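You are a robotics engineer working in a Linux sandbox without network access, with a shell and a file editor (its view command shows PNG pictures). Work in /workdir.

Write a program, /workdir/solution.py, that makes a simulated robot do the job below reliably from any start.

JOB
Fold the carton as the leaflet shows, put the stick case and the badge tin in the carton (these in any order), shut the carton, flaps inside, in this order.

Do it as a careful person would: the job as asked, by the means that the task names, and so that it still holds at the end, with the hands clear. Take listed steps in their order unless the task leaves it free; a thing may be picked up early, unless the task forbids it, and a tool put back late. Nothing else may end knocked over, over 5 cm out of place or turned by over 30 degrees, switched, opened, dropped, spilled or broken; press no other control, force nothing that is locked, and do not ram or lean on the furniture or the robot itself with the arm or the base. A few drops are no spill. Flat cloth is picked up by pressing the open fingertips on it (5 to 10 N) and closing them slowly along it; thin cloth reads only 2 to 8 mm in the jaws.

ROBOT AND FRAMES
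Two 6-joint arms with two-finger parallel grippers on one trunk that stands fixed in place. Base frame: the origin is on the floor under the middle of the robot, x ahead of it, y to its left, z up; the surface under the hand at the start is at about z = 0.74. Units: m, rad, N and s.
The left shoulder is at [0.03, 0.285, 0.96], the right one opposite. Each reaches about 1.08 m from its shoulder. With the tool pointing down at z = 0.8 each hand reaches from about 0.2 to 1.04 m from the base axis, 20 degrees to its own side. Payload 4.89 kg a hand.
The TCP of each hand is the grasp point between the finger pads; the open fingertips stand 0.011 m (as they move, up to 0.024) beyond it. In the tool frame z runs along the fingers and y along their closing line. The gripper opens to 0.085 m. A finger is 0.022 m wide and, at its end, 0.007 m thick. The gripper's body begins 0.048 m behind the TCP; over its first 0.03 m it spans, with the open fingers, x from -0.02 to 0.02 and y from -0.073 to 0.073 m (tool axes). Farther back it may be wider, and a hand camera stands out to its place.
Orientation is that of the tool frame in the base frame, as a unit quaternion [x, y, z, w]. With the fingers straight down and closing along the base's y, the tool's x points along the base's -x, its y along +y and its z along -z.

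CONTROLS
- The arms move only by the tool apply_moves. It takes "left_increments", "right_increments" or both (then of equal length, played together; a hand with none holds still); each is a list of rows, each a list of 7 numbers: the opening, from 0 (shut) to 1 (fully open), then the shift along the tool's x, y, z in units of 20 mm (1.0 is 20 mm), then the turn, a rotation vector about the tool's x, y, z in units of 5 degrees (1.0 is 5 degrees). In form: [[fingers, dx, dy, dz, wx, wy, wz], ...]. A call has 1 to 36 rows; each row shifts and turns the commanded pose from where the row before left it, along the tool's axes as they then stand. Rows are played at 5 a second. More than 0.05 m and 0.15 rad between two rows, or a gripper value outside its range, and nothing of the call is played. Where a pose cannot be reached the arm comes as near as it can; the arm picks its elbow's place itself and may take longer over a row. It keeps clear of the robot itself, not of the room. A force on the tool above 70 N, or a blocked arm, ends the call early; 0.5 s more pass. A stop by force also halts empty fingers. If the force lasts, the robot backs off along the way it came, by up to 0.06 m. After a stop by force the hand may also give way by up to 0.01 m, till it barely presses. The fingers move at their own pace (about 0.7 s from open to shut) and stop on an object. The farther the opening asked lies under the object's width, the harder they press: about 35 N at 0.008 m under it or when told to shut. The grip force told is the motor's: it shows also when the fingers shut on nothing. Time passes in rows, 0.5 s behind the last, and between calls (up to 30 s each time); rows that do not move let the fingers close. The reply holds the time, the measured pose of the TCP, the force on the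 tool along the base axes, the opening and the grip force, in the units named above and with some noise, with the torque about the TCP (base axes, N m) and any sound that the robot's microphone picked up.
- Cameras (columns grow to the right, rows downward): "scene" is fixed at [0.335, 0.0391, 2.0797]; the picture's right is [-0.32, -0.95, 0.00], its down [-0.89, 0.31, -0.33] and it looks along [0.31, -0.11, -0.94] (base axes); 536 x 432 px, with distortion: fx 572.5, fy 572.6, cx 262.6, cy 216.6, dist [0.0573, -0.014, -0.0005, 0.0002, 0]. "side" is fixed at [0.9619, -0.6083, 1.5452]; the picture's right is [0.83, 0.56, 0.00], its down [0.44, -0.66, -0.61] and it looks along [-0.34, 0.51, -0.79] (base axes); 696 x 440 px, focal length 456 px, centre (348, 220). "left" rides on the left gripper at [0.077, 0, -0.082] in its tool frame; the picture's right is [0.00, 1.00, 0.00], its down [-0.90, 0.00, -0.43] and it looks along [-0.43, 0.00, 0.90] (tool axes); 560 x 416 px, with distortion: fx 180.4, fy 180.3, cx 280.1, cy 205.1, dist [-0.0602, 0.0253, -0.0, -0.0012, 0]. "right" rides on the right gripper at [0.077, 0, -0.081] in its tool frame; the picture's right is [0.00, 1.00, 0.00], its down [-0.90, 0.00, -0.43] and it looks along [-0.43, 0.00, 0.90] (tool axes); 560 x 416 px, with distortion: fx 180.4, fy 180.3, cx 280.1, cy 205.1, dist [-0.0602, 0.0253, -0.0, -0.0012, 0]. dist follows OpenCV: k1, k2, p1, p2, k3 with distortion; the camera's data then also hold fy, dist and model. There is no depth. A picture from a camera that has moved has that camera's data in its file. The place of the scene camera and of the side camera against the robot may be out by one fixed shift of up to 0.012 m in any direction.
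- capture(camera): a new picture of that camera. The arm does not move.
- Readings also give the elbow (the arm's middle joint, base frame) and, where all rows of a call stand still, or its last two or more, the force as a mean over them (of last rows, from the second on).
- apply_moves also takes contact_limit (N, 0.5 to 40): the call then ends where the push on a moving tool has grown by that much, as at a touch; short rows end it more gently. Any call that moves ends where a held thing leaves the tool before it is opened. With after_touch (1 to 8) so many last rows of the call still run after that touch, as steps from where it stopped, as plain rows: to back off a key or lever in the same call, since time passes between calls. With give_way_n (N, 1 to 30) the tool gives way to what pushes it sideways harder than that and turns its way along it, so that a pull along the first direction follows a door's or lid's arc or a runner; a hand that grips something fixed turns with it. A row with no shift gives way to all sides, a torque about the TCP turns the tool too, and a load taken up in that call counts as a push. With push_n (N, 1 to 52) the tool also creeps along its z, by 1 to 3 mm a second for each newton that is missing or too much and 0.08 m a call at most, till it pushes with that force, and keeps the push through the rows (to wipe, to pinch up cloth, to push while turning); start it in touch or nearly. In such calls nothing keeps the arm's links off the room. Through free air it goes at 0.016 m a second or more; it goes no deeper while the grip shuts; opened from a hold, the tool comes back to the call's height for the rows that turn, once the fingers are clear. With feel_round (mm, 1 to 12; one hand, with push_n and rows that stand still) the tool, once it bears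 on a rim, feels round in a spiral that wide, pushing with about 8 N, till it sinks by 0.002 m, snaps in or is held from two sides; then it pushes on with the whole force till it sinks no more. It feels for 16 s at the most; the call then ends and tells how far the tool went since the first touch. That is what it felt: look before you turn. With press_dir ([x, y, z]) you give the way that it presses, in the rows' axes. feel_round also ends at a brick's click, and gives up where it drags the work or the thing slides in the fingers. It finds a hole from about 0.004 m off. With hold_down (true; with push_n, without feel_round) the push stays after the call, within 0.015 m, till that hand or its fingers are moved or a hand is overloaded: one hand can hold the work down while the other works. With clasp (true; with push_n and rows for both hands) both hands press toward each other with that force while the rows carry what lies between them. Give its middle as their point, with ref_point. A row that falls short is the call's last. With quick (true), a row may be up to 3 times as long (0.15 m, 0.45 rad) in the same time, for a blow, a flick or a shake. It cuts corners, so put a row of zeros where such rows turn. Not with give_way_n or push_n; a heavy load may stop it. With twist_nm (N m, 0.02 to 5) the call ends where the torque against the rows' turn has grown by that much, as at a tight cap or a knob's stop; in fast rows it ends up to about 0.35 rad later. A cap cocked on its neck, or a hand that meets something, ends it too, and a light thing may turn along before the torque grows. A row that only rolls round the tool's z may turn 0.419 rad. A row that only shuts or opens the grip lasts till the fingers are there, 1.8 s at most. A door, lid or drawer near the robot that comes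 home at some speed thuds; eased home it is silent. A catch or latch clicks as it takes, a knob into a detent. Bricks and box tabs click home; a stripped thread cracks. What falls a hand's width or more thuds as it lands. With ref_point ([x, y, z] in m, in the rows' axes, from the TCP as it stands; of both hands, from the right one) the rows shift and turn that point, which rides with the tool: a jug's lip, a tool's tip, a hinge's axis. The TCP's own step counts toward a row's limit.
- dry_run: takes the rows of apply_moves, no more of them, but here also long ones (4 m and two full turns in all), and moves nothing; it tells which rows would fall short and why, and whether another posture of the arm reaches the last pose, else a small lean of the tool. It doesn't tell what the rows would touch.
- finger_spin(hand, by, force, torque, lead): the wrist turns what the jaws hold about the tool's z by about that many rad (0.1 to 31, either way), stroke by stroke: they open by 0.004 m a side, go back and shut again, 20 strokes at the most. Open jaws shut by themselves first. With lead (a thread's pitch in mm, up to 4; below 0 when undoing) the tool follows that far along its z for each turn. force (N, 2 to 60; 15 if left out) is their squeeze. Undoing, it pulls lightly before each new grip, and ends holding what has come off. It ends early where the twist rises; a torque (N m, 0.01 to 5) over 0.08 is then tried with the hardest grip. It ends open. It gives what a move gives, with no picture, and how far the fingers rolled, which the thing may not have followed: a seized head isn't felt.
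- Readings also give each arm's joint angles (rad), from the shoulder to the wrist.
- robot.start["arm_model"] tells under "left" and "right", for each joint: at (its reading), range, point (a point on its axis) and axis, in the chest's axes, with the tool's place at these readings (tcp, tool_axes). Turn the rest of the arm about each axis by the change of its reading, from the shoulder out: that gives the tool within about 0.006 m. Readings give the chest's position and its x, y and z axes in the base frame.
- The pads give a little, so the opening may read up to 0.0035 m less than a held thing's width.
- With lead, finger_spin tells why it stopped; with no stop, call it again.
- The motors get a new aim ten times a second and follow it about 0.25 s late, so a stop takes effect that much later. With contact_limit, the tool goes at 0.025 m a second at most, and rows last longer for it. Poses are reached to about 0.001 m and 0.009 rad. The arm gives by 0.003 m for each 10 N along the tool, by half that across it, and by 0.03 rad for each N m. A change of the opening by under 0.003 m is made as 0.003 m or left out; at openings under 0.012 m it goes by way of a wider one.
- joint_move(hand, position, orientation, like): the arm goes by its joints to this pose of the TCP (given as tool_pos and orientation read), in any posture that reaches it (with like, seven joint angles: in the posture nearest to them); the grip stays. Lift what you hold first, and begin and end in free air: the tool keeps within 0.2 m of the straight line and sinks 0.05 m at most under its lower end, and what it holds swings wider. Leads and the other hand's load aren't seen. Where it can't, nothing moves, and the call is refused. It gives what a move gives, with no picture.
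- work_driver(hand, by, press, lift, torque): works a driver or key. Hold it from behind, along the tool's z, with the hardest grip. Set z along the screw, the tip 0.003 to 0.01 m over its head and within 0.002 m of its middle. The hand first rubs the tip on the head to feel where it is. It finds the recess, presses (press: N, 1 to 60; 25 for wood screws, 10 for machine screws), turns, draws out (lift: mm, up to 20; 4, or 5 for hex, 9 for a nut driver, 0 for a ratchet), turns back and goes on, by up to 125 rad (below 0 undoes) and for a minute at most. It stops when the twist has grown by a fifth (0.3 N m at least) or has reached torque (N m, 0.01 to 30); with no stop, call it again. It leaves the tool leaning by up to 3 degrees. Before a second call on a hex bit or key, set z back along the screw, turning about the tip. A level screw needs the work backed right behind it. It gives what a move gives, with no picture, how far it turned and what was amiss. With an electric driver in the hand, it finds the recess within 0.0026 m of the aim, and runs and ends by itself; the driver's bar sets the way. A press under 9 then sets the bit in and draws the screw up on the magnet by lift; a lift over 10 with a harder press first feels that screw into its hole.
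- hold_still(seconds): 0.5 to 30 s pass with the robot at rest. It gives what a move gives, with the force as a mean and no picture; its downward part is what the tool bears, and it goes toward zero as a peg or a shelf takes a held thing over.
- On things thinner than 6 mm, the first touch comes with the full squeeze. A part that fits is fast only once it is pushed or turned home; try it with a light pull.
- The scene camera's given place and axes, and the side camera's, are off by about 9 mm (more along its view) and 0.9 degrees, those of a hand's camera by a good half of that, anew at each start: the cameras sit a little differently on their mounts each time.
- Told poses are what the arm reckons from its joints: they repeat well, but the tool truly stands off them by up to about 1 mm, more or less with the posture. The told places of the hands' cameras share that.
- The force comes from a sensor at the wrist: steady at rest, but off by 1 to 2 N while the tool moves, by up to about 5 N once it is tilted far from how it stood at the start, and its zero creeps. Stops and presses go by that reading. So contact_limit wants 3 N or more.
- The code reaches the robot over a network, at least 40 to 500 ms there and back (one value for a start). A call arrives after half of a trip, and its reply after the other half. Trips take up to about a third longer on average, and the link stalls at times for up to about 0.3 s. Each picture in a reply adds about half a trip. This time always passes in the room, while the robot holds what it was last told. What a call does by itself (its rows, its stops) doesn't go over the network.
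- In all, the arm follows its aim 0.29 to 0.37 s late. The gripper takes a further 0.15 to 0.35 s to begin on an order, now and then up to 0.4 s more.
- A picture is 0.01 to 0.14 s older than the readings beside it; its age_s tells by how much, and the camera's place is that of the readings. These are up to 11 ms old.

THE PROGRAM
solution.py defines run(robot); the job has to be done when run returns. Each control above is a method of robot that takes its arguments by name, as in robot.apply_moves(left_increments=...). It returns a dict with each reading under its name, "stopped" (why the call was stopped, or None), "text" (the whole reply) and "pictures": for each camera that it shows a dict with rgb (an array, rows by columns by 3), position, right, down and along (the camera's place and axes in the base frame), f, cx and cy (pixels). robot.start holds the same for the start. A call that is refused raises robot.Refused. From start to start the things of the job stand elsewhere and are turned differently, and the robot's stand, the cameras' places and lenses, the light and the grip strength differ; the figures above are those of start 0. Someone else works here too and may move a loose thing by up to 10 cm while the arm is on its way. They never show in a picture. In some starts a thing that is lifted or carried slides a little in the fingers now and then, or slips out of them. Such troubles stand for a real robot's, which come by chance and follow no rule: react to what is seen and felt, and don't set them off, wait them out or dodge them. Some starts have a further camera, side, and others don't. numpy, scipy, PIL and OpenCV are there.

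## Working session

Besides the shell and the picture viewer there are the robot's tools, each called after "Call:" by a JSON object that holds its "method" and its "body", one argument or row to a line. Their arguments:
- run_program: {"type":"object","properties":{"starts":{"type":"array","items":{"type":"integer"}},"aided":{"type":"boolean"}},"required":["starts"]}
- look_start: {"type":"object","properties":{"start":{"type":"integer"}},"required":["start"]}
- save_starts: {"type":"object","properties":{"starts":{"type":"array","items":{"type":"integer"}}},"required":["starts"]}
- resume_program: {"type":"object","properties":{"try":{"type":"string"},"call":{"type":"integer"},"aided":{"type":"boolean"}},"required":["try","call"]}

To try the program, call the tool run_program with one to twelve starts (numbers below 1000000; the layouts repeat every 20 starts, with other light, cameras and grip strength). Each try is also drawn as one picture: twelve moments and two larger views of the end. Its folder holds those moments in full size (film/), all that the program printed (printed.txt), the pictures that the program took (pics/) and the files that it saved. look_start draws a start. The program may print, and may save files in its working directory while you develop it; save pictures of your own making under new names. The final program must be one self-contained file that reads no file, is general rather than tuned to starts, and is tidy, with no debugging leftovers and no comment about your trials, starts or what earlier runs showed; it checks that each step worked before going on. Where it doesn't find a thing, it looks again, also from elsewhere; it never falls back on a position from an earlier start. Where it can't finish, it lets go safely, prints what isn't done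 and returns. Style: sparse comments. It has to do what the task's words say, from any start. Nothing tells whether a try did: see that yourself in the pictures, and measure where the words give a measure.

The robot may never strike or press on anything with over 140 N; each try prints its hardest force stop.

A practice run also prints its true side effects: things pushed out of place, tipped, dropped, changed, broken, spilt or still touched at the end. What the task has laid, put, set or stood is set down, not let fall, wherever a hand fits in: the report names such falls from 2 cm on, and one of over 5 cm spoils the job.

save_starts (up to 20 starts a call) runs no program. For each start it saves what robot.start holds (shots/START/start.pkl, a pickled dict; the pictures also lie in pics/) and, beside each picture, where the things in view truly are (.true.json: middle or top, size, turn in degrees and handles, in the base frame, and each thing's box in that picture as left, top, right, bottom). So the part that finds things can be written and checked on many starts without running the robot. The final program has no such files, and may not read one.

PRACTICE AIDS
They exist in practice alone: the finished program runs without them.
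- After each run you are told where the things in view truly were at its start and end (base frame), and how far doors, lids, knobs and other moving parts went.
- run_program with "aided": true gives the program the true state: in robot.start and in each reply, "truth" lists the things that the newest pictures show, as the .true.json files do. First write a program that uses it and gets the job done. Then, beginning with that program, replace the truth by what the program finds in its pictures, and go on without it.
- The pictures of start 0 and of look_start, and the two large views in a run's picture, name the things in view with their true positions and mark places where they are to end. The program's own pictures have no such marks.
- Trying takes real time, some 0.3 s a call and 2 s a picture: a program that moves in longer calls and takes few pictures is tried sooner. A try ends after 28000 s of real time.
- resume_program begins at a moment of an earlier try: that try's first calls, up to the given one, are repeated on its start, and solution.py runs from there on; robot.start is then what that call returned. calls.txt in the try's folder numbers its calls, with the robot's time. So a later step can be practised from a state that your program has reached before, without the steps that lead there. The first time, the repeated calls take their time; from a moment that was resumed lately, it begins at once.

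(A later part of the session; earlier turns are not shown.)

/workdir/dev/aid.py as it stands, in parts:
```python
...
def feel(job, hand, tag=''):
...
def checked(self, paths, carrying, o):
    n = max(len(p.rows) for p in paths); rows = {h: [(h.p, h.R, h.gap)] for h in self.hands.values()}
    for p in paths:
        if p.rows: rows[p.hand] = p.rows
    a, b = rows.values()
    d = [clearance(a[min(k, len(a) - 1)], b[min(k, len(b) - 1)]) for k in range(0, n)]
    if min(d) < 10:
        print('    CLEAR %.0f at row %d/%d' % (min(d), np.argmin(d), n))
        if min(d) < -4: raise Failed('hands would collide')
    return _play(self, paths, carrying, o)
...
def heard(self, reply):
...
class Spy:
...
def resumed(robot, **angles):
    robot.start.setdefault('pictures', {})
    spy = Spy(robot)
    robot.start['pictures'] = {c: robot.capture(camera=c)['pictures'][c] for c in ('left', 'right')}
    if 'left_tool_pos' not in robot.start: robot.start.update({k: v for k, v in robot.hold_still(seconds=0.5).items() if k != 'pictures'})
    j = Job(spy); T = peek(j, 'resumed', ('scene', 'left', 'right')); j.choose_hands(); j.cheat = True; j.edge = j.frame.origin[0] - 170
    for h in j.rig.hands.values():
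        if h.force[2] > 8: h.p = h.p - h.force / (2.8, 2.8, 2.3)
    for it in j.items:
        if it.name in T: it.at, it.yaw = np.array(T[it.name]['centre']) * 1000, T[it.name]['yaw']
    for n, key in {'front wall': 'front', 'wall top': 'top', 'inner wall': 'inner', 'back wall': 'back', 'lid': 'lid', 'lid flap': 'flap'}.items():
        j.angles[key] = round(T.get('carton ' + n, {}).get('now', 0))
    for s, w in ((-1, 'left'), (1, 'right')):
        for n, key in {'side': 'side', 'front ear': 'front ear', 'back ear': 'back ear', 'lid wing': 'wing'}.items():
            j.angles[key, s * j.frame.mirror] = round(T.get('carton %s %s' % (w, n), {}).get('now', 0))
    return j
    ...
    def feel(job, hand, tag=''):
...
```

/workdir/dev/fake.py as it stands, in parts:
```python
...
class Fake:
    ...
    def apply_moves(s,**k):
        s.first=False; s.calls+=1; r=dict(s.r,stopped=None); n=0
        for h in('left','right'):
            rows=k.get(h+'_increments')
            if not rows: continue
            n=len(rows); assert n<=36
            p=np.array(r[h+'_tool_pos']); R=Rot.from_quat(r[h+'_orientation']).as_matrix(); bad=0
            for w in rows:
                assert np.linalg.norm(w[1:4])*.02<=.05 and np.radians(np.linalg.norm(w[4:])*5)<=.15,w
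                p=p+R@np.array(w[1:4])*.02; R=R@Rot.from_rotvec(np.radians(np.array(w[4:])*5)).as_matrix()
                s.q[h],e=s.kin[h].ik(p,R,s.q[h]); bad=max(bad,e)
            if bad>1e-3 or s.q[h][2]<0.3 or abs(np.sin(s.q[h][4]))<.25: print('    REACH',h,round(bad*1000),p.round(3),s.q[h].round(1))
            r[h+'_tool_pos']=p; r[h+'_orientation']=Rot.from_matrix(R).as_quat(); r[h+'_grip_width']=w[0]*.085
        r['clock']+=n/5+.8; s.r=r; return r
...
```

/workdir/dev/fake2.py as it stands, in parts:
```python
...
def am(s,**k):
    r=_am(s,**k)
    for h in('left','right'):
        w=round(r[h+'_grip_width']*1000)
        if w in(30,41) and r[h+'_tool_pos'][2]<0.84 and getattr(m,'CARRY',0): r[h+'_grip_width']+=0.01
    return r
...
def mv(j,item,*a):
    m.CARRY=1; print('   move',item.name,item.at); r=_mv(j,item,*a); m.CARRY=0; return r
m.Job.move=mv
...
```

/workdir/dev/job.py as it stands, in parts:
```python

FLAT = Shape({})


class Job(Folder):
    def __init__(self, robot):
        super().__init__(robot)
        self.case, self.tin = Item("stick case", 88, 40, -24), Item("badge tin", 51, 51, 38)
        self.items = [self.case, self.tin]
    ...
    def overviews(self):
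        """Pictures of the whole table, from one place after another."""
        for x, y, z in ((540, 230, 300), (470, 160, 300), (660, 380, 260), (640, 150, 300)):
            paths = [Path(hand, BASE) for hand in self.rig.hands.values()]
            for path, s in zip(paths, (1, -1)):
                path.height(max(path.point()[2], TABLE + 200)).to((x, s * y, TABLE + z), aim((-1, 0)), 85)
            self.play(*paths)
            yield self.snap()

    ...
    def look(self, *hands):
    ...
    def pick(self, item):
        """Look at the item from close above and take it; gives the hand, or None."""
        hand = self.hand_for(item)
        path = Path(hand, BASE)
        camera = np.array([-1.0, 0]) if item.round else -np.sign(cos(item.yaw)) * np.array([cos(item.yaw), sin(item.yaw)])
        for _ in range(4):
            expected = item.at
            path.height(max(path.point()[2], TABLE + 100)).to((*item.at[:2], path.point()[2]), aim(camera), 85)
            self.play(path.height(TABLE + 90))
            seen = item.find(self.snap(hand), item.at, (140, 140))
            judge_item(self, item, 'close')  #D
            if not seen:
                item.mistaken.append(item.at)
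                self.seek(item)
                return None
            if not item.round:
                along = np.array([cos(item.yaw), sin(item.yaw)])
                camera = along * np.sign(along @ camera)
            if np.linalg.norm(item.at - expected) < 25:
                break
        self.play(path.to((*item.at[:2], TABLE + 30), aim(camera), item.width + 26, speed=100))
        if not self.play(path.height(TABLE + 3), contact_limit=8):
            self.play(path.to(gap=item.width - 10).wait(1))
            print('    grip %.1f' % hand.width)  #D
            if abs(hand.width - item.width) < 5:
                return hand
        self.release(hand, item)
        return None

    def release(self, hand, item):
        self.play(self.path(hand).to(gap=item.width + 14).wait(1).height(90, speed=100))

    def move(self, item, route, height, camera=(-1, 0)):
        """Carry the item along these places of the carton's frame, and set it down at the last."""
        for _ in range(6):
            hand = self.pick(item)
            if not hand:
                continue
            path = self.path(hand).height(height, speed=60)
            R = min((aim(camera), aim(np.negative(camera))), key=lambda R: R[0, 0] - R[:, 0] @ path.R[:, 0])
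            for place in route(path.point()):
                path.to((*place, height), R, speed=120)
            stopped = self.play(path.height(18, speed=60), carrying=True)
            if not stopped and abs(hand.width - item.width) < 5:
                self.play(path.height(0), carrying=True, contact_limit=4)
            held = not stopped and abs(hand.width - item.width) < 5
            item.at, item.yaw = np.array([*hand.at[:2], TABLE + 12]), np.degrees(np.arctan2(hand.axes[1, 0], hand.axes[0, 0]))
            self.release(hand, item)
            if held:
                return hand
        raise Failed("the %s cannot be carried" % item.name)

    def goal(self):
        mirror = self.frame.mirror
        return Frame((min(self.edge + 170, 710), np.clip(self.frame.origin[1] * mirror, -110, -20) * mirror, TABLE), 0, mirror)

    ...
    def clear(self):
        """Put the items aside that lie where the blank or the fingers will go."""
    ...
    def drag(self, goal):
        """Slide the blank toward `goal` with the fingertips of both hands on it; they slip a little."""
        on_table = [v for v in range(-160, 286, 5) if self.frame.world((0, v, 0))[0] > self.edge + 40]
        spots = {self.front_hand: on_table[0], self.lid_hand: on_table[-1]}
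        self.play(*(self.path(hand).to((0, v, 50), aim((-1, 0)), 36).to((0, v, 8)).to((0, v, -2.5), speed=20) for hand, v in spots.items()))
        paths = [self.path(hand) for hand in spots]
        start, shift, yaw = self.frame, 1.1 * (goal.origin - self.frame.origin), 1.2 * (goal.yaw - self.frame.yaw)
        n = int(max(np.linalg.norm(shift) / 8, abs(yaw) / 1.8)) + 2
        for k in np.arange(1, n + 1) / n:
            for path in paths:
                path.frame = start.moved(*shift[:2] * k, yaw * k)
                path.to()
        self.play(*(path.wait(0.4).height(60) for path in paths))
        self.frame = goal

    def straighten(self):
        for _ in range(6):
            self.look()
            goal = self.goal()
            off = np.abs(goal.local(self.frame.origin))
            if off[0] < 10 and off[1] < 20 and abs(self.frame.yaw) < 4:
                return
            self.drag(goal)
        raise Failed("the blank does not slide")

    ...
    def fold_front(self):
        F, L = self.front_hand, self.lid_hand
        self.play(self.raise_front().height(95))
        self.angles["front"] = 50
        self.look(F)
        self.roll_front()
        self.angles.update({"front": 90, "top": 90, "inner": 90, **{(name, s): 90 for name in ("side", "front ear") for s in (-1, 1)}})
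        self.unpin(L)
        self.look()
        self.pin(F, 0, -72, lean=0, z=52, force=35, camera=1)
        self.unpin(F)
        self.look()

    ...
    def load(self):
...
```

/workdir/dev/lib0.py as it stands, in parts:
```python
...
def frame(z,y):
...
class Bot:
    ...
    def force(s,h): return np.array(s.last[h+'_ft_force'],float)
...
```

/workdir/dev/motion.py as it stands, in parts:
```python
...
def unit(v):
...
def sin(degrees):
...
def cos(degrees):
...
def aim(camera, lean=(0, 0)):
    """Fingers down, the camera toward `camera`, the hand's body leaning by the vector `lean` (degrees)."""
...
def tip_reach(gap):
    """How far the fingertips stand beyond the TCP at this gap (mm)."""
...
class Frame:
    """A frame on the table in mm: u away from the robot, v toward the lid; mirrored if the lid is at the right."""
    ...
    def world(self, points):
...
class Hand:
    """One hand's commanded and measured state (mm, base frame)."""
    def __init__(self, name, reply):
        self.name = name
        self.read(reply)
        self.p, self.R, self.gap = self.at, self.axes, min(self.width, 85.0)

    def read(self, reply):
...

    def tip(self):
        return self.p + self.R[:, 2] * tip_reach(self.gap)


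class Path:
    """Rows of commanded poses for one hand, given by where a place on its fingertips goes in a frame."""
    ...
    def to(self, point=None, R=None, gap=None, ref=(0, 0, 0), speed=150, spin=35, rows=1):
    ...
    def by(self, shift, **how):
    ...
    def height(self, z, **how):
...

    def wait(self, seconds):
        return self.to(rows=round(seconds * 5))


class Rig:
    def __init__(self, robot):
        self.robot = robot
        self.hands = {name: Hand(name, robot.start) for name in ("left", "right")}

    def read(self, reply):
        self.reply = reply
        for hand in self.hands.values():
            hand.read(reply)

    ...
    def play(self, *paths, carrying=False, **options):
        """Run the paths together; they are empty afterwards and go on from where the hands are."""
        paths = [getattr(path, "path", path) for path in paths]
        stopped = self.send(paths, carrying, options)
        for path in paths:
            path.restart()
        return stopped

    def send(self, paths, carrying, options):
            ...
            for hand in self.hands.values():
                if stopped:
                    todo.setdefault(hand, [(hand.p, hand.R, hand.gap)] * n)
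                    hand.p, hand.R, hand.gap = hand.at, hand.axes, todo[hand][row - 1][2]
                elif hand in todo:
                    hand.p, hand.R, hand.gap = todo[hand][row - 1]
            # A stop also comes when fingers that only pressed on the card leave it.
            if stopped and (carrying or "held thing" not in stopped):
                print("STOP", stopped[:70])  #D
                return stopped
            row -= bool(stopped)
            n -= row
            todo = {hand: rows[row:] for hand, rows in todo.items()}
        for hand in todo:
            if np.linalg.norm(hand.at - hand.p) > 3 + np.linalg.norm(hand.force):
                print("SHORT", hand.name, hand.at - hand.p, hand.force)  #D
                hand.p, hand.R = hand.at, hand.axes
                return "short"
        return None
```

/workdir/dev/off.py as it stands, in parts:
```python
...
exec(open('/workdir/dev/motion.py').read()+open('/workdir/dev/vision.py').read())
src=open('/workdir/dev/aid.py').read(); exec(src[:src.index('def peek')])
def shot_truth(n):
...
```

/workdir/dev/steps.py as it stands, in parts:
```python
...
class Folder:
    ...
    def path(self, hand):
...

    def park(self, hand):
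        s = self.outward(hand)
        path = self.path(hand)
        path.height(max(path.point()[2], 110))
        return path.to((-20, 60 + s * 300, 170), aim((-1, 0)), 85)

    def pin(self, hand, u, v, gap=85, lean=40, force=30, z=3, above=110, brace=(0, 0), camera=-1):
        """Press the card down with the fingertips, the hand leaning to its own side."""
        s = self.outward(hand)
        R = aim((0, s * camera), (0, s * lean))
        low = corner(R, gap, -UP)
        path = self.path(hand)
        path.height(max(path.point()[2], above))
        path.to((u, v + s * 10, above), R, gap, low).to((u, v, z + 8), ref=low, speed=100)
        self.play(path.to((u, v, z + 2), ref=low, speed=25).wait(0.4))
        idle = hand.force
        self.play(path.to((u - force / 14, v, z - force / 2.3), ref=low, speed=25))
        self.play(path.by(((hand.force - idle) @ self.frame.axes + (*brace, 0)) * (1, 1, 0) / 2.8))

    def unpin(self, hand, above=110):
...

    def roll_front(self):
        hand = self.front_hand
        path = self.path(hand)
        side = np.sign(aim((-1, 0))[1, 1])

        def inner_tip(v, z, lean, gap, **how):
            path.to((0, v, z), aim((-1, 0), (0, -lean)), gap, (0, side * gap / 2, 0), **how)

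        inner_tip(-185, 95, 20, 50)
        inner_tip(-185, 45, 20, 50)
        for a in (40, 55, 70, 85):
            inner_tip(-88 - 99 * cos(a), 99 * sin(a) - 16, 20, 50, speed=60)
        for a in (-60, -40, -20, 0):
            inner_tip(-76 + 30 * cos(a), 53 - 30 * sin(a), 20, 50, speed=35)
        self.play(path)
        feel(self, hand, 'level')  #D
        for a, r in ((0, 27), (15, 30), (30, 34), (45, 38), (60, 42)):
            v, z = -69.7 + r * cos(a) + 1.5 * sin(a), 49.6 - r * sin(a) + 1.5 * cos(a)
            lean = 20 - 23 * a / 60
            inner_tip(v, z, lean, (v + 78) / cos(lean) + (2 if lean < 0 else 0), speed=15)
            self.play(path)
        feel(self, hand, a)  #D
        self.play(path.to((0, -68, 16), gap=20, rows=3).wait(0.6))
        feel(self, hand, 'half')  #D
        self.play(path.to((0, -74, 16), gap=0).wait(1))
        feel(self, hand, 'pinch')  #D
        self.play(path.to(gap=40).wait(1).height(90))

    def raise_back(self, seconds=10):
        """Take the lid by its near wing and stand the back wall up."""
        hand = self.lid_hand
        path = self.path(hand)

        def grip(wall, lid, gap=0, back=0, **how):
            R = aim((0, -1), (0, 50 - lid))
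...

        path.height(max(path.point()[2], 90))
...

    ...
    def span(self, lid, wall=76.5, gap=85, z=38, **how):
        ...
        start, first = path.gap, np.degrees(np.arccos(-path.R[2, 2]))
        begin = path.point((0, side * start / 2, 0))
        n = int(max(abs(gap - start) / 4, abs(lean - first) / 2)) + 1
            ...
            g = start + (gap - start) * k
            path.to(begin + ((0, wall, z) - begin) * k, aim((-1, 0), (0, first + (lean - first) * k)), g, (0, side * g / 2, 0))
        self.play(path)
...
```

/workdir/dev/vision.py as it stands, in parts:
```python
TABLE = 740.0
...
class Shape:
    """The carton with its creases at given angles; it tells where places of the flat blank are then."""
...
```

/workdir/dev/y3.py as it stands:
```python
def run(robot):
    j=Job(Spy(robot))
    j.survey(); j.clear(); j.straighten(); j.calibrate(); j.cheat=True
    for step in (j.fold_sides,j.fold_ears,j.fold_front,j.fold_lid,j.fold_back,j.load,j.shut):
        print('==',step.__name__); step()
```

Call:
{"method": "resume_program", "body": {
  "try": "043_start18",
  "call": 123,
  "aided": true
}}

```text
start 18: the program ran to its end; ended at 317 s after 50 calls; force stops 0; side effects: none; picture: runs/047_start18/film.png
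truly, at the start (base frame, m): carton middle [0.719, 0.034, 0.741], turned 131.0 degrees; stick case middle [0.735, -0.339, 0.748], turned 140.0 degrees; carton inside top [0.718, 0.033, 0.743], turned 131.0 degrees; badge tin middle [0.841, 0.3, 0.748], turned 81.0 degrees; carton lid flap middle [0.502, -0.154, 0.741], turned to 0.0 degrees (shut 90.0, open 0.0); carton left lid wing middle [0.631, -0.168, 0.741], turned to 0.0 degrees (shut 90.0, open 0.0); carton lid middle [0.571, -0.094, 0.741], turned to -0.0 degrees (shut 90.0, open 0.0); carton right front ear middle [0.728, 0.181, 0.741], turned to -0.0 degrees (shut 90.0, open 0.0); carton right lid wing middle [0.506, -0.024, 0.741], turned to 0.0 degrees (shut 90.0, open 0.0); carton right side middle [0.65, 0.114, 0.741], turned to 0.0 degrees (shut 90.0, open 0.0); carton back wall middle [0.643, -0.032, 0.741], turned to -0.0 degrees (shut 90.0, open 0.0); carton left back ear middle [0.712, -0.111, 0.741], turned to 0.0 degrees (shut 90.0, open 0.0); carton right back ear middle [0.574, 0.048, 0.741], turned to 0.0 degrees (shut 90.0, open 0.0); carton front wall middle [0.795, 0.1, 0.741], turned to -0.0 degrees (shut 90.0, open 0.0); carton wall top middle [0.816, 0.118, 0.741], turned to -0.0 degrees (shut 90.0, open 0.0); carton inner wall middle [0.836, 0.135, 0.741], turned to 0.0 degrees (shut 90.0, open 0.0)
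truly, at the end (base frame, m): carton middle [0.686, 0.046, 0.742], turned -180.0 degrees; stick case middle [0.673, -0.379, 0.748], turned 180.0 degrees; carton inside top [0.686, 0.044, 0.743], turned -180.0 degrees; badge tin middle [0.841, 0.3, 0.748], turned 81.0 degrees; carton wall top middle [0.685, 0.12, 0.789], turned to 93.2 degrees (shut 90.0, open 0.0); carton right front ear middle [0.633, 0.119, 0.766], turned to 89.6 degrees (shut 90.0, open 0.0); carton left front ear middle [0.738, 0.12, 0.766], turned to 89.6 degrees (shut 90.0, open 0.0); carton inner wall middle [0.685, 0.116, 0.765], turned to 85.9 degrees (shut 90.0, open 0.0); carton front wall middle [0.685, 0.123, 0.766], turned to 89.4 degrees (shut 90.0, open 0.0); carton right side middle [0.604, 0.046, 0.766], turned to 89.8 degrees (shut 90.0, open 0.0); carton left side middle [0.767, 0.046, 0.766], turned to 89.8 degrees (shut 90.0, open 0.0); carton left back ear middle [0.741, -0.032, 0.766], turned to 78.7 degrees (shut 90.0, open 0.0); carton right back ear middle [0.631, -0.031, 0.766], turned to 81.9 degrees (shut 90.0, open 0.0); carton back wall middle [0.686, -0.055, 0.742], turned to -0.1 degrees (shut 90.0, open 0.0); carton lid middle [0.686, -0.15, 0.741], turned to 0.1 degrees (shut 90.0, open 0.0); carton left lid wing middle [0.782, -0.153, 0.742], turned to 0.5 degrees (shut 90.0, open 0.0)
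truly, parts that move: carton lid flap turns from 90 (shut) to 0 (open) degrees: 0 at the start, 0 to 0 on the way, 0 at the end; carton left lid wing turns from 90 (shut) to 0 (open) degrees: 0 at the start, 0 to 0.5 on the way, 0.5 at the end; carton lid turns from 90 (shut) to 0 (open) degrees: -0 at the start, -0.6 to 0.1 on the way, 0.1 at the end; carton right front ear turns from 90 (shut) to 0 (open) degrees: -0 at the start, -0 to 107.6 on the way, 89.6 at the end; carton right lid wing turns from 90 (shut) to 0 (open) degrees: 0 at the start, 0 to 0.9 on the way, 0.8 at the end; carton right side turns from 90 (shut) to 0 (open) degrees: 0 at the start, 0 to 89.8 on the way, 89.8 at the end; carton back wall turns from 90 (shut) to 0 (open) degrees: -0 at the start, -1.6 to 0.2 on the way, -0.1 at the end; carton left back ear turns from 90 (shut) to 0 (open) degrees: 0 at the start, 0 to 78.7 on the way, 78.7 at the end
[resumed] t=283 sl=80 sr=82 efl=80 efr=81 ebl=79 ebr=82 fw=50 top=1 in=1 | at [681.4  46. ] -0.2 tilt 0
    level l F [-1.4 -1.5 10.2] err [0.7 0.9 4.5] w 51.9 other 34
[] t=290 sl=82 efl=108 efr=108 fw=92 top=55 in=24 | at [681.4  46.2] -0.1 tilt 0
    60 l F [-0.6 -3.   7.8] err [0.7 0.4 3.4] w 26.7 other 34
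[] t=294 sl=86 sr=86 efl=92 efr=92 fw=91 in=90 | at [681.4  46. ] -0.2 tilt 0
    pinch 18 l F [ 1.7 -2.5  4.1] err [ 0.8 -0.   1.2] w 9.2 other 34
[] t=297 sl=88 sr=88 efl=90 efr=90 top=60 in=120 | at [681.4  46. ] -0.2 tilt 0
    lean l F [-8.2 -2.9  2.1] err [-2.3 -0.  -0.2] w 9.2 other 33
[] t=300  | at [681.6  45.9] -0.2 tilt 0
    CLEAR 9 at row 6/7
    CLEAR 9 at row 0/3
    50 r F [-2.7  1.3 13.5] err [-2.4 -0.2  3.1] w 0.0 other 2
[] t=306  | at [684.8  45.7] 0.1 tilt 0
    45 r F [-4.5  2.4 21.3] err [-2.3 -0.4  7.9] w 0.0 other 2
[] t=307  | at [684.8  45.7] 0.1 tilt 0
    40 r F [-5.8  1.9 30.1] err [-2.3 -0.4 12.7] w 0.0 other 1
[] t=309 top=61 in=118 | at [684.8  45.7] 0.1 tilt 0
    35 r F [-8.1  3.  39.1] err [-2.1 -0.9 17.2] w 0.0 other 0
[] t=310 top=63 in=116 | at [685.2  45.7] -0.0 tilt 1
    HEARD {'heard': 'click, click'}
    30 r F [-9.6  5.1 45.2] err [-1.8 -0.5 20.3] w 0.0 other 0
[] t=312 top=82 in=98 | at [685.4  45.7] 0.2 tilt 1
    open r F [-7.4  1.6 42.6] err [-1.8 -1.4 19.2] w 0.0 other 0
[] t=314 sl=90 sr=90 top=95 in=86 bw=-2 | at [685.8  46.2] 0.0 tilt 2
    CLEAR 9 at row 1/8
SHORT right [-2.1  0.3 -3.6] [-0.3  0.7  0.7]
[end] t=317 top=93 bw=-0 | at [685.6  46. ] 0.2 tilt 0
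```

```bash
cd /workdir
python3 - <<'E'
import sys,pickle,numpy as np; sys.path.insert(0,'/workdir/dev'); from kin import Kin
exec(open('/workdir/dev/motion.py').read())
s=pickle.load(open('/workdir/shots/3/start.pkl','rb')); k=Kin(s['arm_model']['left'])
for lean in (0,10,20):
  for z in (0,30,100,130):
    R=aim((-1,0),(-lean,0)); q=k.at; last=None
    for x in range(700,1050,4):
        p=(np.array([x,0,740+z])-R[:,2]*22)/1000; q,e=k.ik(p,R,q)
        if e>1e-3: break
        last=(x,round(np.hypot(x-30,285)),round(q[2],2))
    print(lean,z,last,end=' | ')
  print()
print(k.rng)
E
```

```text
0 0 (884, 900, np.float64(0.09)) | 0 30 (880, 897, np.float64(0.15)) | 0 100 (868, 885, np.float64(0.19)) | 0 130 (864, 881, np.float64(0.11)) | 
10 0 (928, 942, np.float64(0.14)) | 10 30 (928, 942, np.float64(0.07)) | 10 100 (916, 931, np.float64(0.19)) | 10 130 (912, 927, np.float64(0.14)) | 
20 0 (968, 980, np.float64(0.14)) | 20 30 (968, 980, np.float64(0.13)) | 20 100 (964, 977, np.float64(0.05)) | 20 130 (956, 969, np.float64(0.18)) | 
[[-2.96706  2.96706]
 [-1.65806  1.95477]
 [ 0.03491  2.86234]
 [-1.15192  4.76475]
 [-2.96706  2.96706]
 [-3.05433  3.05433]]
```

```bash
cd /workdir && python3 - <<'E'
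s=open('dev/steps.py').read()
a=s.index("    def roll_front(self):"); b=s.index("    def raise_back(")
s=s[:a]+'''    def roll_front(self, u=-45):
        """Roll the inner wall over the ears and keep it pinched against the front wall."""
        hand = self.front_hand
        path = self.path(hand)

        def inner_tip(v, z, lean, gap, **how):
            path.to((u, v, z), aim((-1, 0), (0, -lean)), gap, (0, gap / 2, 0), **how)

        inner_tip(-185, 95, 20, 50)
        inner_tip(-185, 45, 20, 50)
        for a in (40, 55, 70, 85):
            inner_tip(-88 - 99 * cos(a), 99 * sin(a) - 16, 20, 50, speed=60)
        for a in (-60, -40, -20, 0):
            inner_tip(-76 + 36 * cos(a), 53 - 36 * sin(a), 20, 50, speed=35)
        self.play(path)
        for a in (0, 15, 30, 45, 60):
            v, lean = -69.7 + 34 * cos(a) + 1.5 * sin(a), 20 - a / 3
            inner_tip(v, 51.6 - 34 * sin(a) + 1.5 * cos(a), lean, (v + 78) / cos(lean), speed=15)
        self.play(path)
        feel(self, hand, 'rolled')  #D
        self.play(path.to((u, -68, 24), gap=20, rows=3).to((u, -73.1, 24), gap=6).wait(1))
        self.play(path.to(R=aim((-1, 0), (-20, 0)), ref=(0, 0, -12), spin=15))
        print('    pinch w %.1f grip %.0f' % (hand.width, self.rig.reply[hand.name + '_gripper_force']), hand.force)  #D
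        self.play(path.by(hand.force @ self.frame.axes * (1, 1, 0) / 2.8))
        return hand.width < 12

    def press_tabs(self):
        """Press on the pinched double wall until its tabs click into their slots."""
        hand, holder = self.lid_hand, self.front_hand
        press = self.path(hand).to((45, -70, 90), aim((0, 1), (9, 6)), 0).height(58, speed=60)
        self.rig.heard.clear()
        self.play(press.height(40, speed=20))
        while "click" not in self.rig.heard and hand.force[2] < 57 and press.point()[2] > 18:
            self.play(press.by((0, 0, -3), speed=20))
        print('    press', hand.force, self.rig.heard)  #D
        self.play(self.path(holder).to(gap=40).wait(1))
        self.play(press.height(58, speed=40))
        self.play(press.height(110), self.path(holder).wait(0.6).height(100))
        return "click" in self.rig.heard

'''+s[b:]
s=s.replace("        side = np.sign(aim((-1, 0))[1, 1])\n","").replace("side * gap / 2","gap / 2").replace("side * start / 2","start / 2").replace("side * g / 2","g / 2")
a=s.index("    def park(self"); b=s.index("    def pin(")
s=s[:a]+s[b:]
open('dev/steps.py','w').write(s)

s=open('dev/motion.py').read()
s=s.replace('''        self.hands = {name: Hand(name, robot.start) for name in ("left", "right")}
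''','''        self.hands = {name: Hand(name, robot.start) for name in ("left", "right")}
        self.heard = set()
''').replace('''        self.reply = reply
''','''        self.reply = reply
        self.heard.update(re.findall(r"\\w+", reply.get("heard") or ""))
''').replace("> 3 + np.linalg.norm(hand.force)","> 2.2 + 0.7 * np.linalg.norm(hand.force)")
s=s.replace('''    def wait(self, seconds):''','''    def grip(self, gap):
        """Open or shut the fingers while the hand stands still."""
        self.gap = gap
        return self.wait(1.2)

    def wait(self, seconds):''')
s=s.replace('''    def tip(self):
        return self.p + self.R[:, 2] * tip_reach(self.gap)
''','''    def stretch(self, point):
        """How far out from the shoulder a point lies; fingers that point down reach 880."""
        return np.hypot(point[0] - 30, point[1] - 285 * self.side)
''').replace('''        self.name = name
        self.read''','''        self.name, self.side = name, 1 if name == "left" else -1
        self.read''')
open('dev/motion.py','w').write(s)

s=open('dev/job.py').read()
s=s.replace('''        path = self.path(hand)
        z = 200 if''','''        path = Path(hand, Frame((self.edge + 165, *self.frame.origin[1:]), 0, self.frame.mirror))
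        z = 200 if''')
s=s.replace('''            for path, s in zip(paths, (1, -1)):
                path.height(max(path.point()[2], TABLE + 200)).to((x, s * y, TABLE + z), aim((-1, 0)), 85)''','''            for path in paths:
                path.height(max(path.point()[2], TABLE + 200)).to((x, path.hand.side * y, TABLE + z), aim((-1, 0)), 85)''')
s=s.replace('''        return Frame((min(self.edge + 170, 710), np.clip(self.frame.origin[1] * mirror, -110, -20) * mirror, TABLE), 0, mirror)''','''        x = self.edge + 165
        least = max(255 - np.sqrt(max(875 ** 2 - (x + 123) ** 2, 200 ** 2)), -110)
        return Frame((x, max(least, min(self.frame.origin[1] * mirror, -20)) * mirror, TABLE), 0, mirror)''')
s=s.replace('''        on_table = [v for v in range(-160, 286, 5) if self.frame.world((0, v, 0))[0] > self.edge + 40]
        spots = {self.front_hand: on_table[0], self.lid_hand: on_table[-1]}
''','''        def handy(hand, v):
            point = self.frame.world((0, v, 0))
            return 40 < point[0] - self.edge < 330 and hand.stretch(point) < 865

        spots = {hand: next((v for v in places if handy(hand, v)), places[-1])
                 for hand, places in ((self.front_hand, range(-160, -39, 10)), (self.lid_hand, range(285, 124, -10)))}
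''').replace("if off[0] < 10 and off[1] < 20 and abs(self.frame.yaw) < 4:","if off[0] < 8 and off[1] < 15 and abs(self.frame.yaw) < 3:")
s=s.replace("path.point()[2]), aim(camera), 85)","path.point()[2]), grasp(camera), 85)").replace("TABLE + 30), aim(camera), item.width + 26","TABLE + 32), grasp(camera), item.width + 26")
s=s.replace('''        if not self.play(path.height(TABLE + 3), contact_limit=8):
            self.play(path.to(gap=item.width - 10).wait(1))
            print('    grip %.1f' % hand.width)  #D''','''        if not self.play(path.height(TABLE + 10), contact_limit=8):
            self.play(path.grip(0))
            print('    grip w %.1f %.0f N' % (hand.width, self.rig.reply[hand.name + '_gripper_force']))  #D''')
s=s.replace("self.path(hand).to(gap=item.width + 14).wait(1).height(90, speed=100)","self.path(hand).grip(item.width + 14).height(90, speed=100)")
s=s.replace("min((aim(camera), aim(np.negative(camera))),","min((grasp(camera), grasp(np.negative(camera))),")
s=s.replace('''FLAT = Shape({})
''','''FLAT = Shape({})


def grasp(camera):
    """The hand's turn for carrying; the lean lengthens its reach."""
    return aim(camera, 12 * unit(camera))
''')
s=s.replace('''        self.roll_front()
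''','''        self.roll_front()
        self.unpin(L)
        self.press_tabs()
''').replace('''        self.unpin(L)
        self.look()
        self.pin(F, 0, -72, lean=0, z=52, force=35, camera=1)
        self.unpin(F)
        self.look()''','''        self.look()''')
open('dev/job.py','w').write(s)
s=open('dev/motion.py').read()
s=s.replace('''                print("STOP", stopped[:70])  #D''','''                if not options: print("STOP", stopped[:70])  #D''')
open('dev/motion.py','w').write(s)
s=open('dev/aid.py').read()
s=s.replace("if min(d) < 10:","if min(d) < 6:").replace("j.frame.origin[0] - 170","j.frame.origin[0] - 165")
open('dev/aid.py','w').write(s)
s=open('dev/fake2.py').read()
s=s.replace("if w in(30,41) and r[h+'_tool_pos'][2]<0.84 and getattr(m,'CARRY',0): r[h+'_grip_width']+=0.01","if w==0 and getattr(m,'CARRY',0): r[h+'_grip_width']=m.CARRY/1000").replace("m.CARRY=1;","m.CARRY=item.width;")
open('dev/fake2.py','w').write(s)
s=open('dev/fake.py').read()
s=s.replace("s.q[h][2]<0.3","s.q[h][2]<0.2").replace("r[h+'_grip_width']=w[0]*.085","r[h+'_grip_width']=w[0]*.085; r[h+'_gripper_force']=0")
open('dev/fake.py','w').write(s)
E
python3 -c "
exec(open('/workdir/dev/motion.py').read()); print(aim((-1,0)))"
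./mk y3.py; python3 dev/fake2.py 0 1 2 3 4 5 6 7 8 9 10 11 12 13 14 15 16 17 18 19 2>&1 | grep -v "grip\|==\|press" | tr '\n' ' ' | sed 's/#####/\n/g; s/move \(badge\|stick\)//g; s/  */ /g' | cut -c1-330
```

```text
[[-1.  0. -0.]
 [ 0.  1. -0.]
 [ 0. -0. -1.]]

 0 edge 508.0 CLEAR 5 at row 17/24 tin [843. 298. 748.] case [ 760. -410. 748.] tin [808. -75.8 752. ] calls 190 t 536.9999999999999 
 1 edge 512.0 CLEAR 5 at row 17/24 tin [724. 427. 748.] case [ 911. -181. 748.] tin [812. -0. 752.] calls 190 t 540.1999999999999 
 2 edge 408.0 CLEAR 5 at row 17/24 tin [621. 467. 748.] case [ 607. -318. 748.] tin [708. 0. 752.] calls 190 t 538.8 
 3 edge 509.0 case [ 636. -277. 748.] CLEAR 5 at row 17/24 tin [768. 457. 748.] case [ 674. -380. 752.] tin [809. -0. 752.] calls 198 t 559.4 
 4 edge 558.0 case [ 776. -277. 748.] REACH left 3 [0.8 0. 0.8] [0.3 0.9 1.3 2.4 1.5 0.3] CLEAR 5 at row 17/24 case [ 723. -440. 752.] case [858. -51.6 752. ] tin [798. 420. 748.] calls 199 t 566.4000000000001 
 5 edge 452.0 tin [792. 239. 748.] CLEAR 5 at row 17/24 tin [617. 380. 752.] case [ 833. -443. 748.] tin [752. -5.1 752. ] calls 198 t 560.4000000000001 
 6 edge 506.0 case [861. -63. 748.] tin [846. 116. 748.] CLEAR 5 at row 17/24 tin [671. 380. 752.] case [ 671. -380. 752.] tin [806. -30.1 752. ] calls 206 t 575.6 
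 7 edge 558.0 tin [768. 315. 748.] REACH right 3 [ 0.8 -0. 0.8] [0.3 0.9 1.3 2.4 1.5 0.3] CLEAR 5 at row 17/24 tin [723. 440. 752.] case [ 690. -434. 748.] tin [858. 51.6 752. ] calls 198 t 559.4 
 8 edge 406.0 case [ 579. -197. 748.] CLEAR 5 at row 17/24 tin [712. 434. 748.] case [ 571. -380. 752.] tin [706. 0. 752.] calls 198 t 557.5999999999999 
 9 edge 406.0 CLEAR 5 at row 17/24 case [ 794. -376. 748.] case [706. 18.7 752. ] tin [798. 346. 748.] calls 190 t 542.5999999999999 
 10 edge 550.0 tin [789. 318. 748.] CLEAR 5 at row 17/24 tin [715. 410. 752.] case [ 760. -418. 748.] tin [850. 23.2 752. ] calls 198 t 558.0 
 11 edge 552.0 tin [627. 274. 748.] CLEAR 5 at row 17/24 tin [717. 410. 752.] case [ 765. -315. 748.] tin [852. 30. 752.] calls 198 t 554.0 
 12 edge 408.0 CLEAR 5 at row 17/24 case [ 676. -483. 748.] case [708. -0. 752.] tin [548. 313. 748.] calls 190 t 540.6 
 13 edge 504.0 case [ 861. -277. 748.] CLEAR 5 at row 17/24 tin [635. 366. 748.] case [ 669. -380. 752.] tin [804. 0. 752.] calls 198 t 558.9999999999999 
 14 edge 456.0 CLEAR 5 at row 17/24 tin [878. 277. 748.] case [ 773. -354. 748.] tin [756. -0. 752.] calls 190 t 538.3999999999999 
 15 edge 452.0 tin [814. 258. 748.] CLEAR 5 at row 17/24 case [ 638. -415. 748.] case [752. 0. 752.] tin [617. 380. 752.] calls 198 t 561.4 
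 16 edge 508.0 case [ 777. -152. 748.] CLEAR 5 at row 17/24 case [ 673. -380. 752.] case [808. 88.3 752. ] tin [692. 415. 748.] calls 198 t 561.2 
 17 edge 364.0 case [ 642. -252. 748.] CLEAR 5 at row 17/24 tin [526. 486. 748.] case [ 529. -380. 752.] tin [664. -0. 752.] calls 198 t 559.4 
 18 edge 508.0 case [ 735. -339. 748.] CLEAR 5 at row 17/24 case [ 673. -380. 752.] case [808. 14. 752.] tin [841. 300. 748.] calls 199 t 562.2 
 19 edge 458.0 tin [751. 154. 748.] CLEAR 5 at row 17/24 tin [623. 380. 752.] case [ 592. -422. 748.] tin [758. -90. 752.] calls 198 t 560.6 
```

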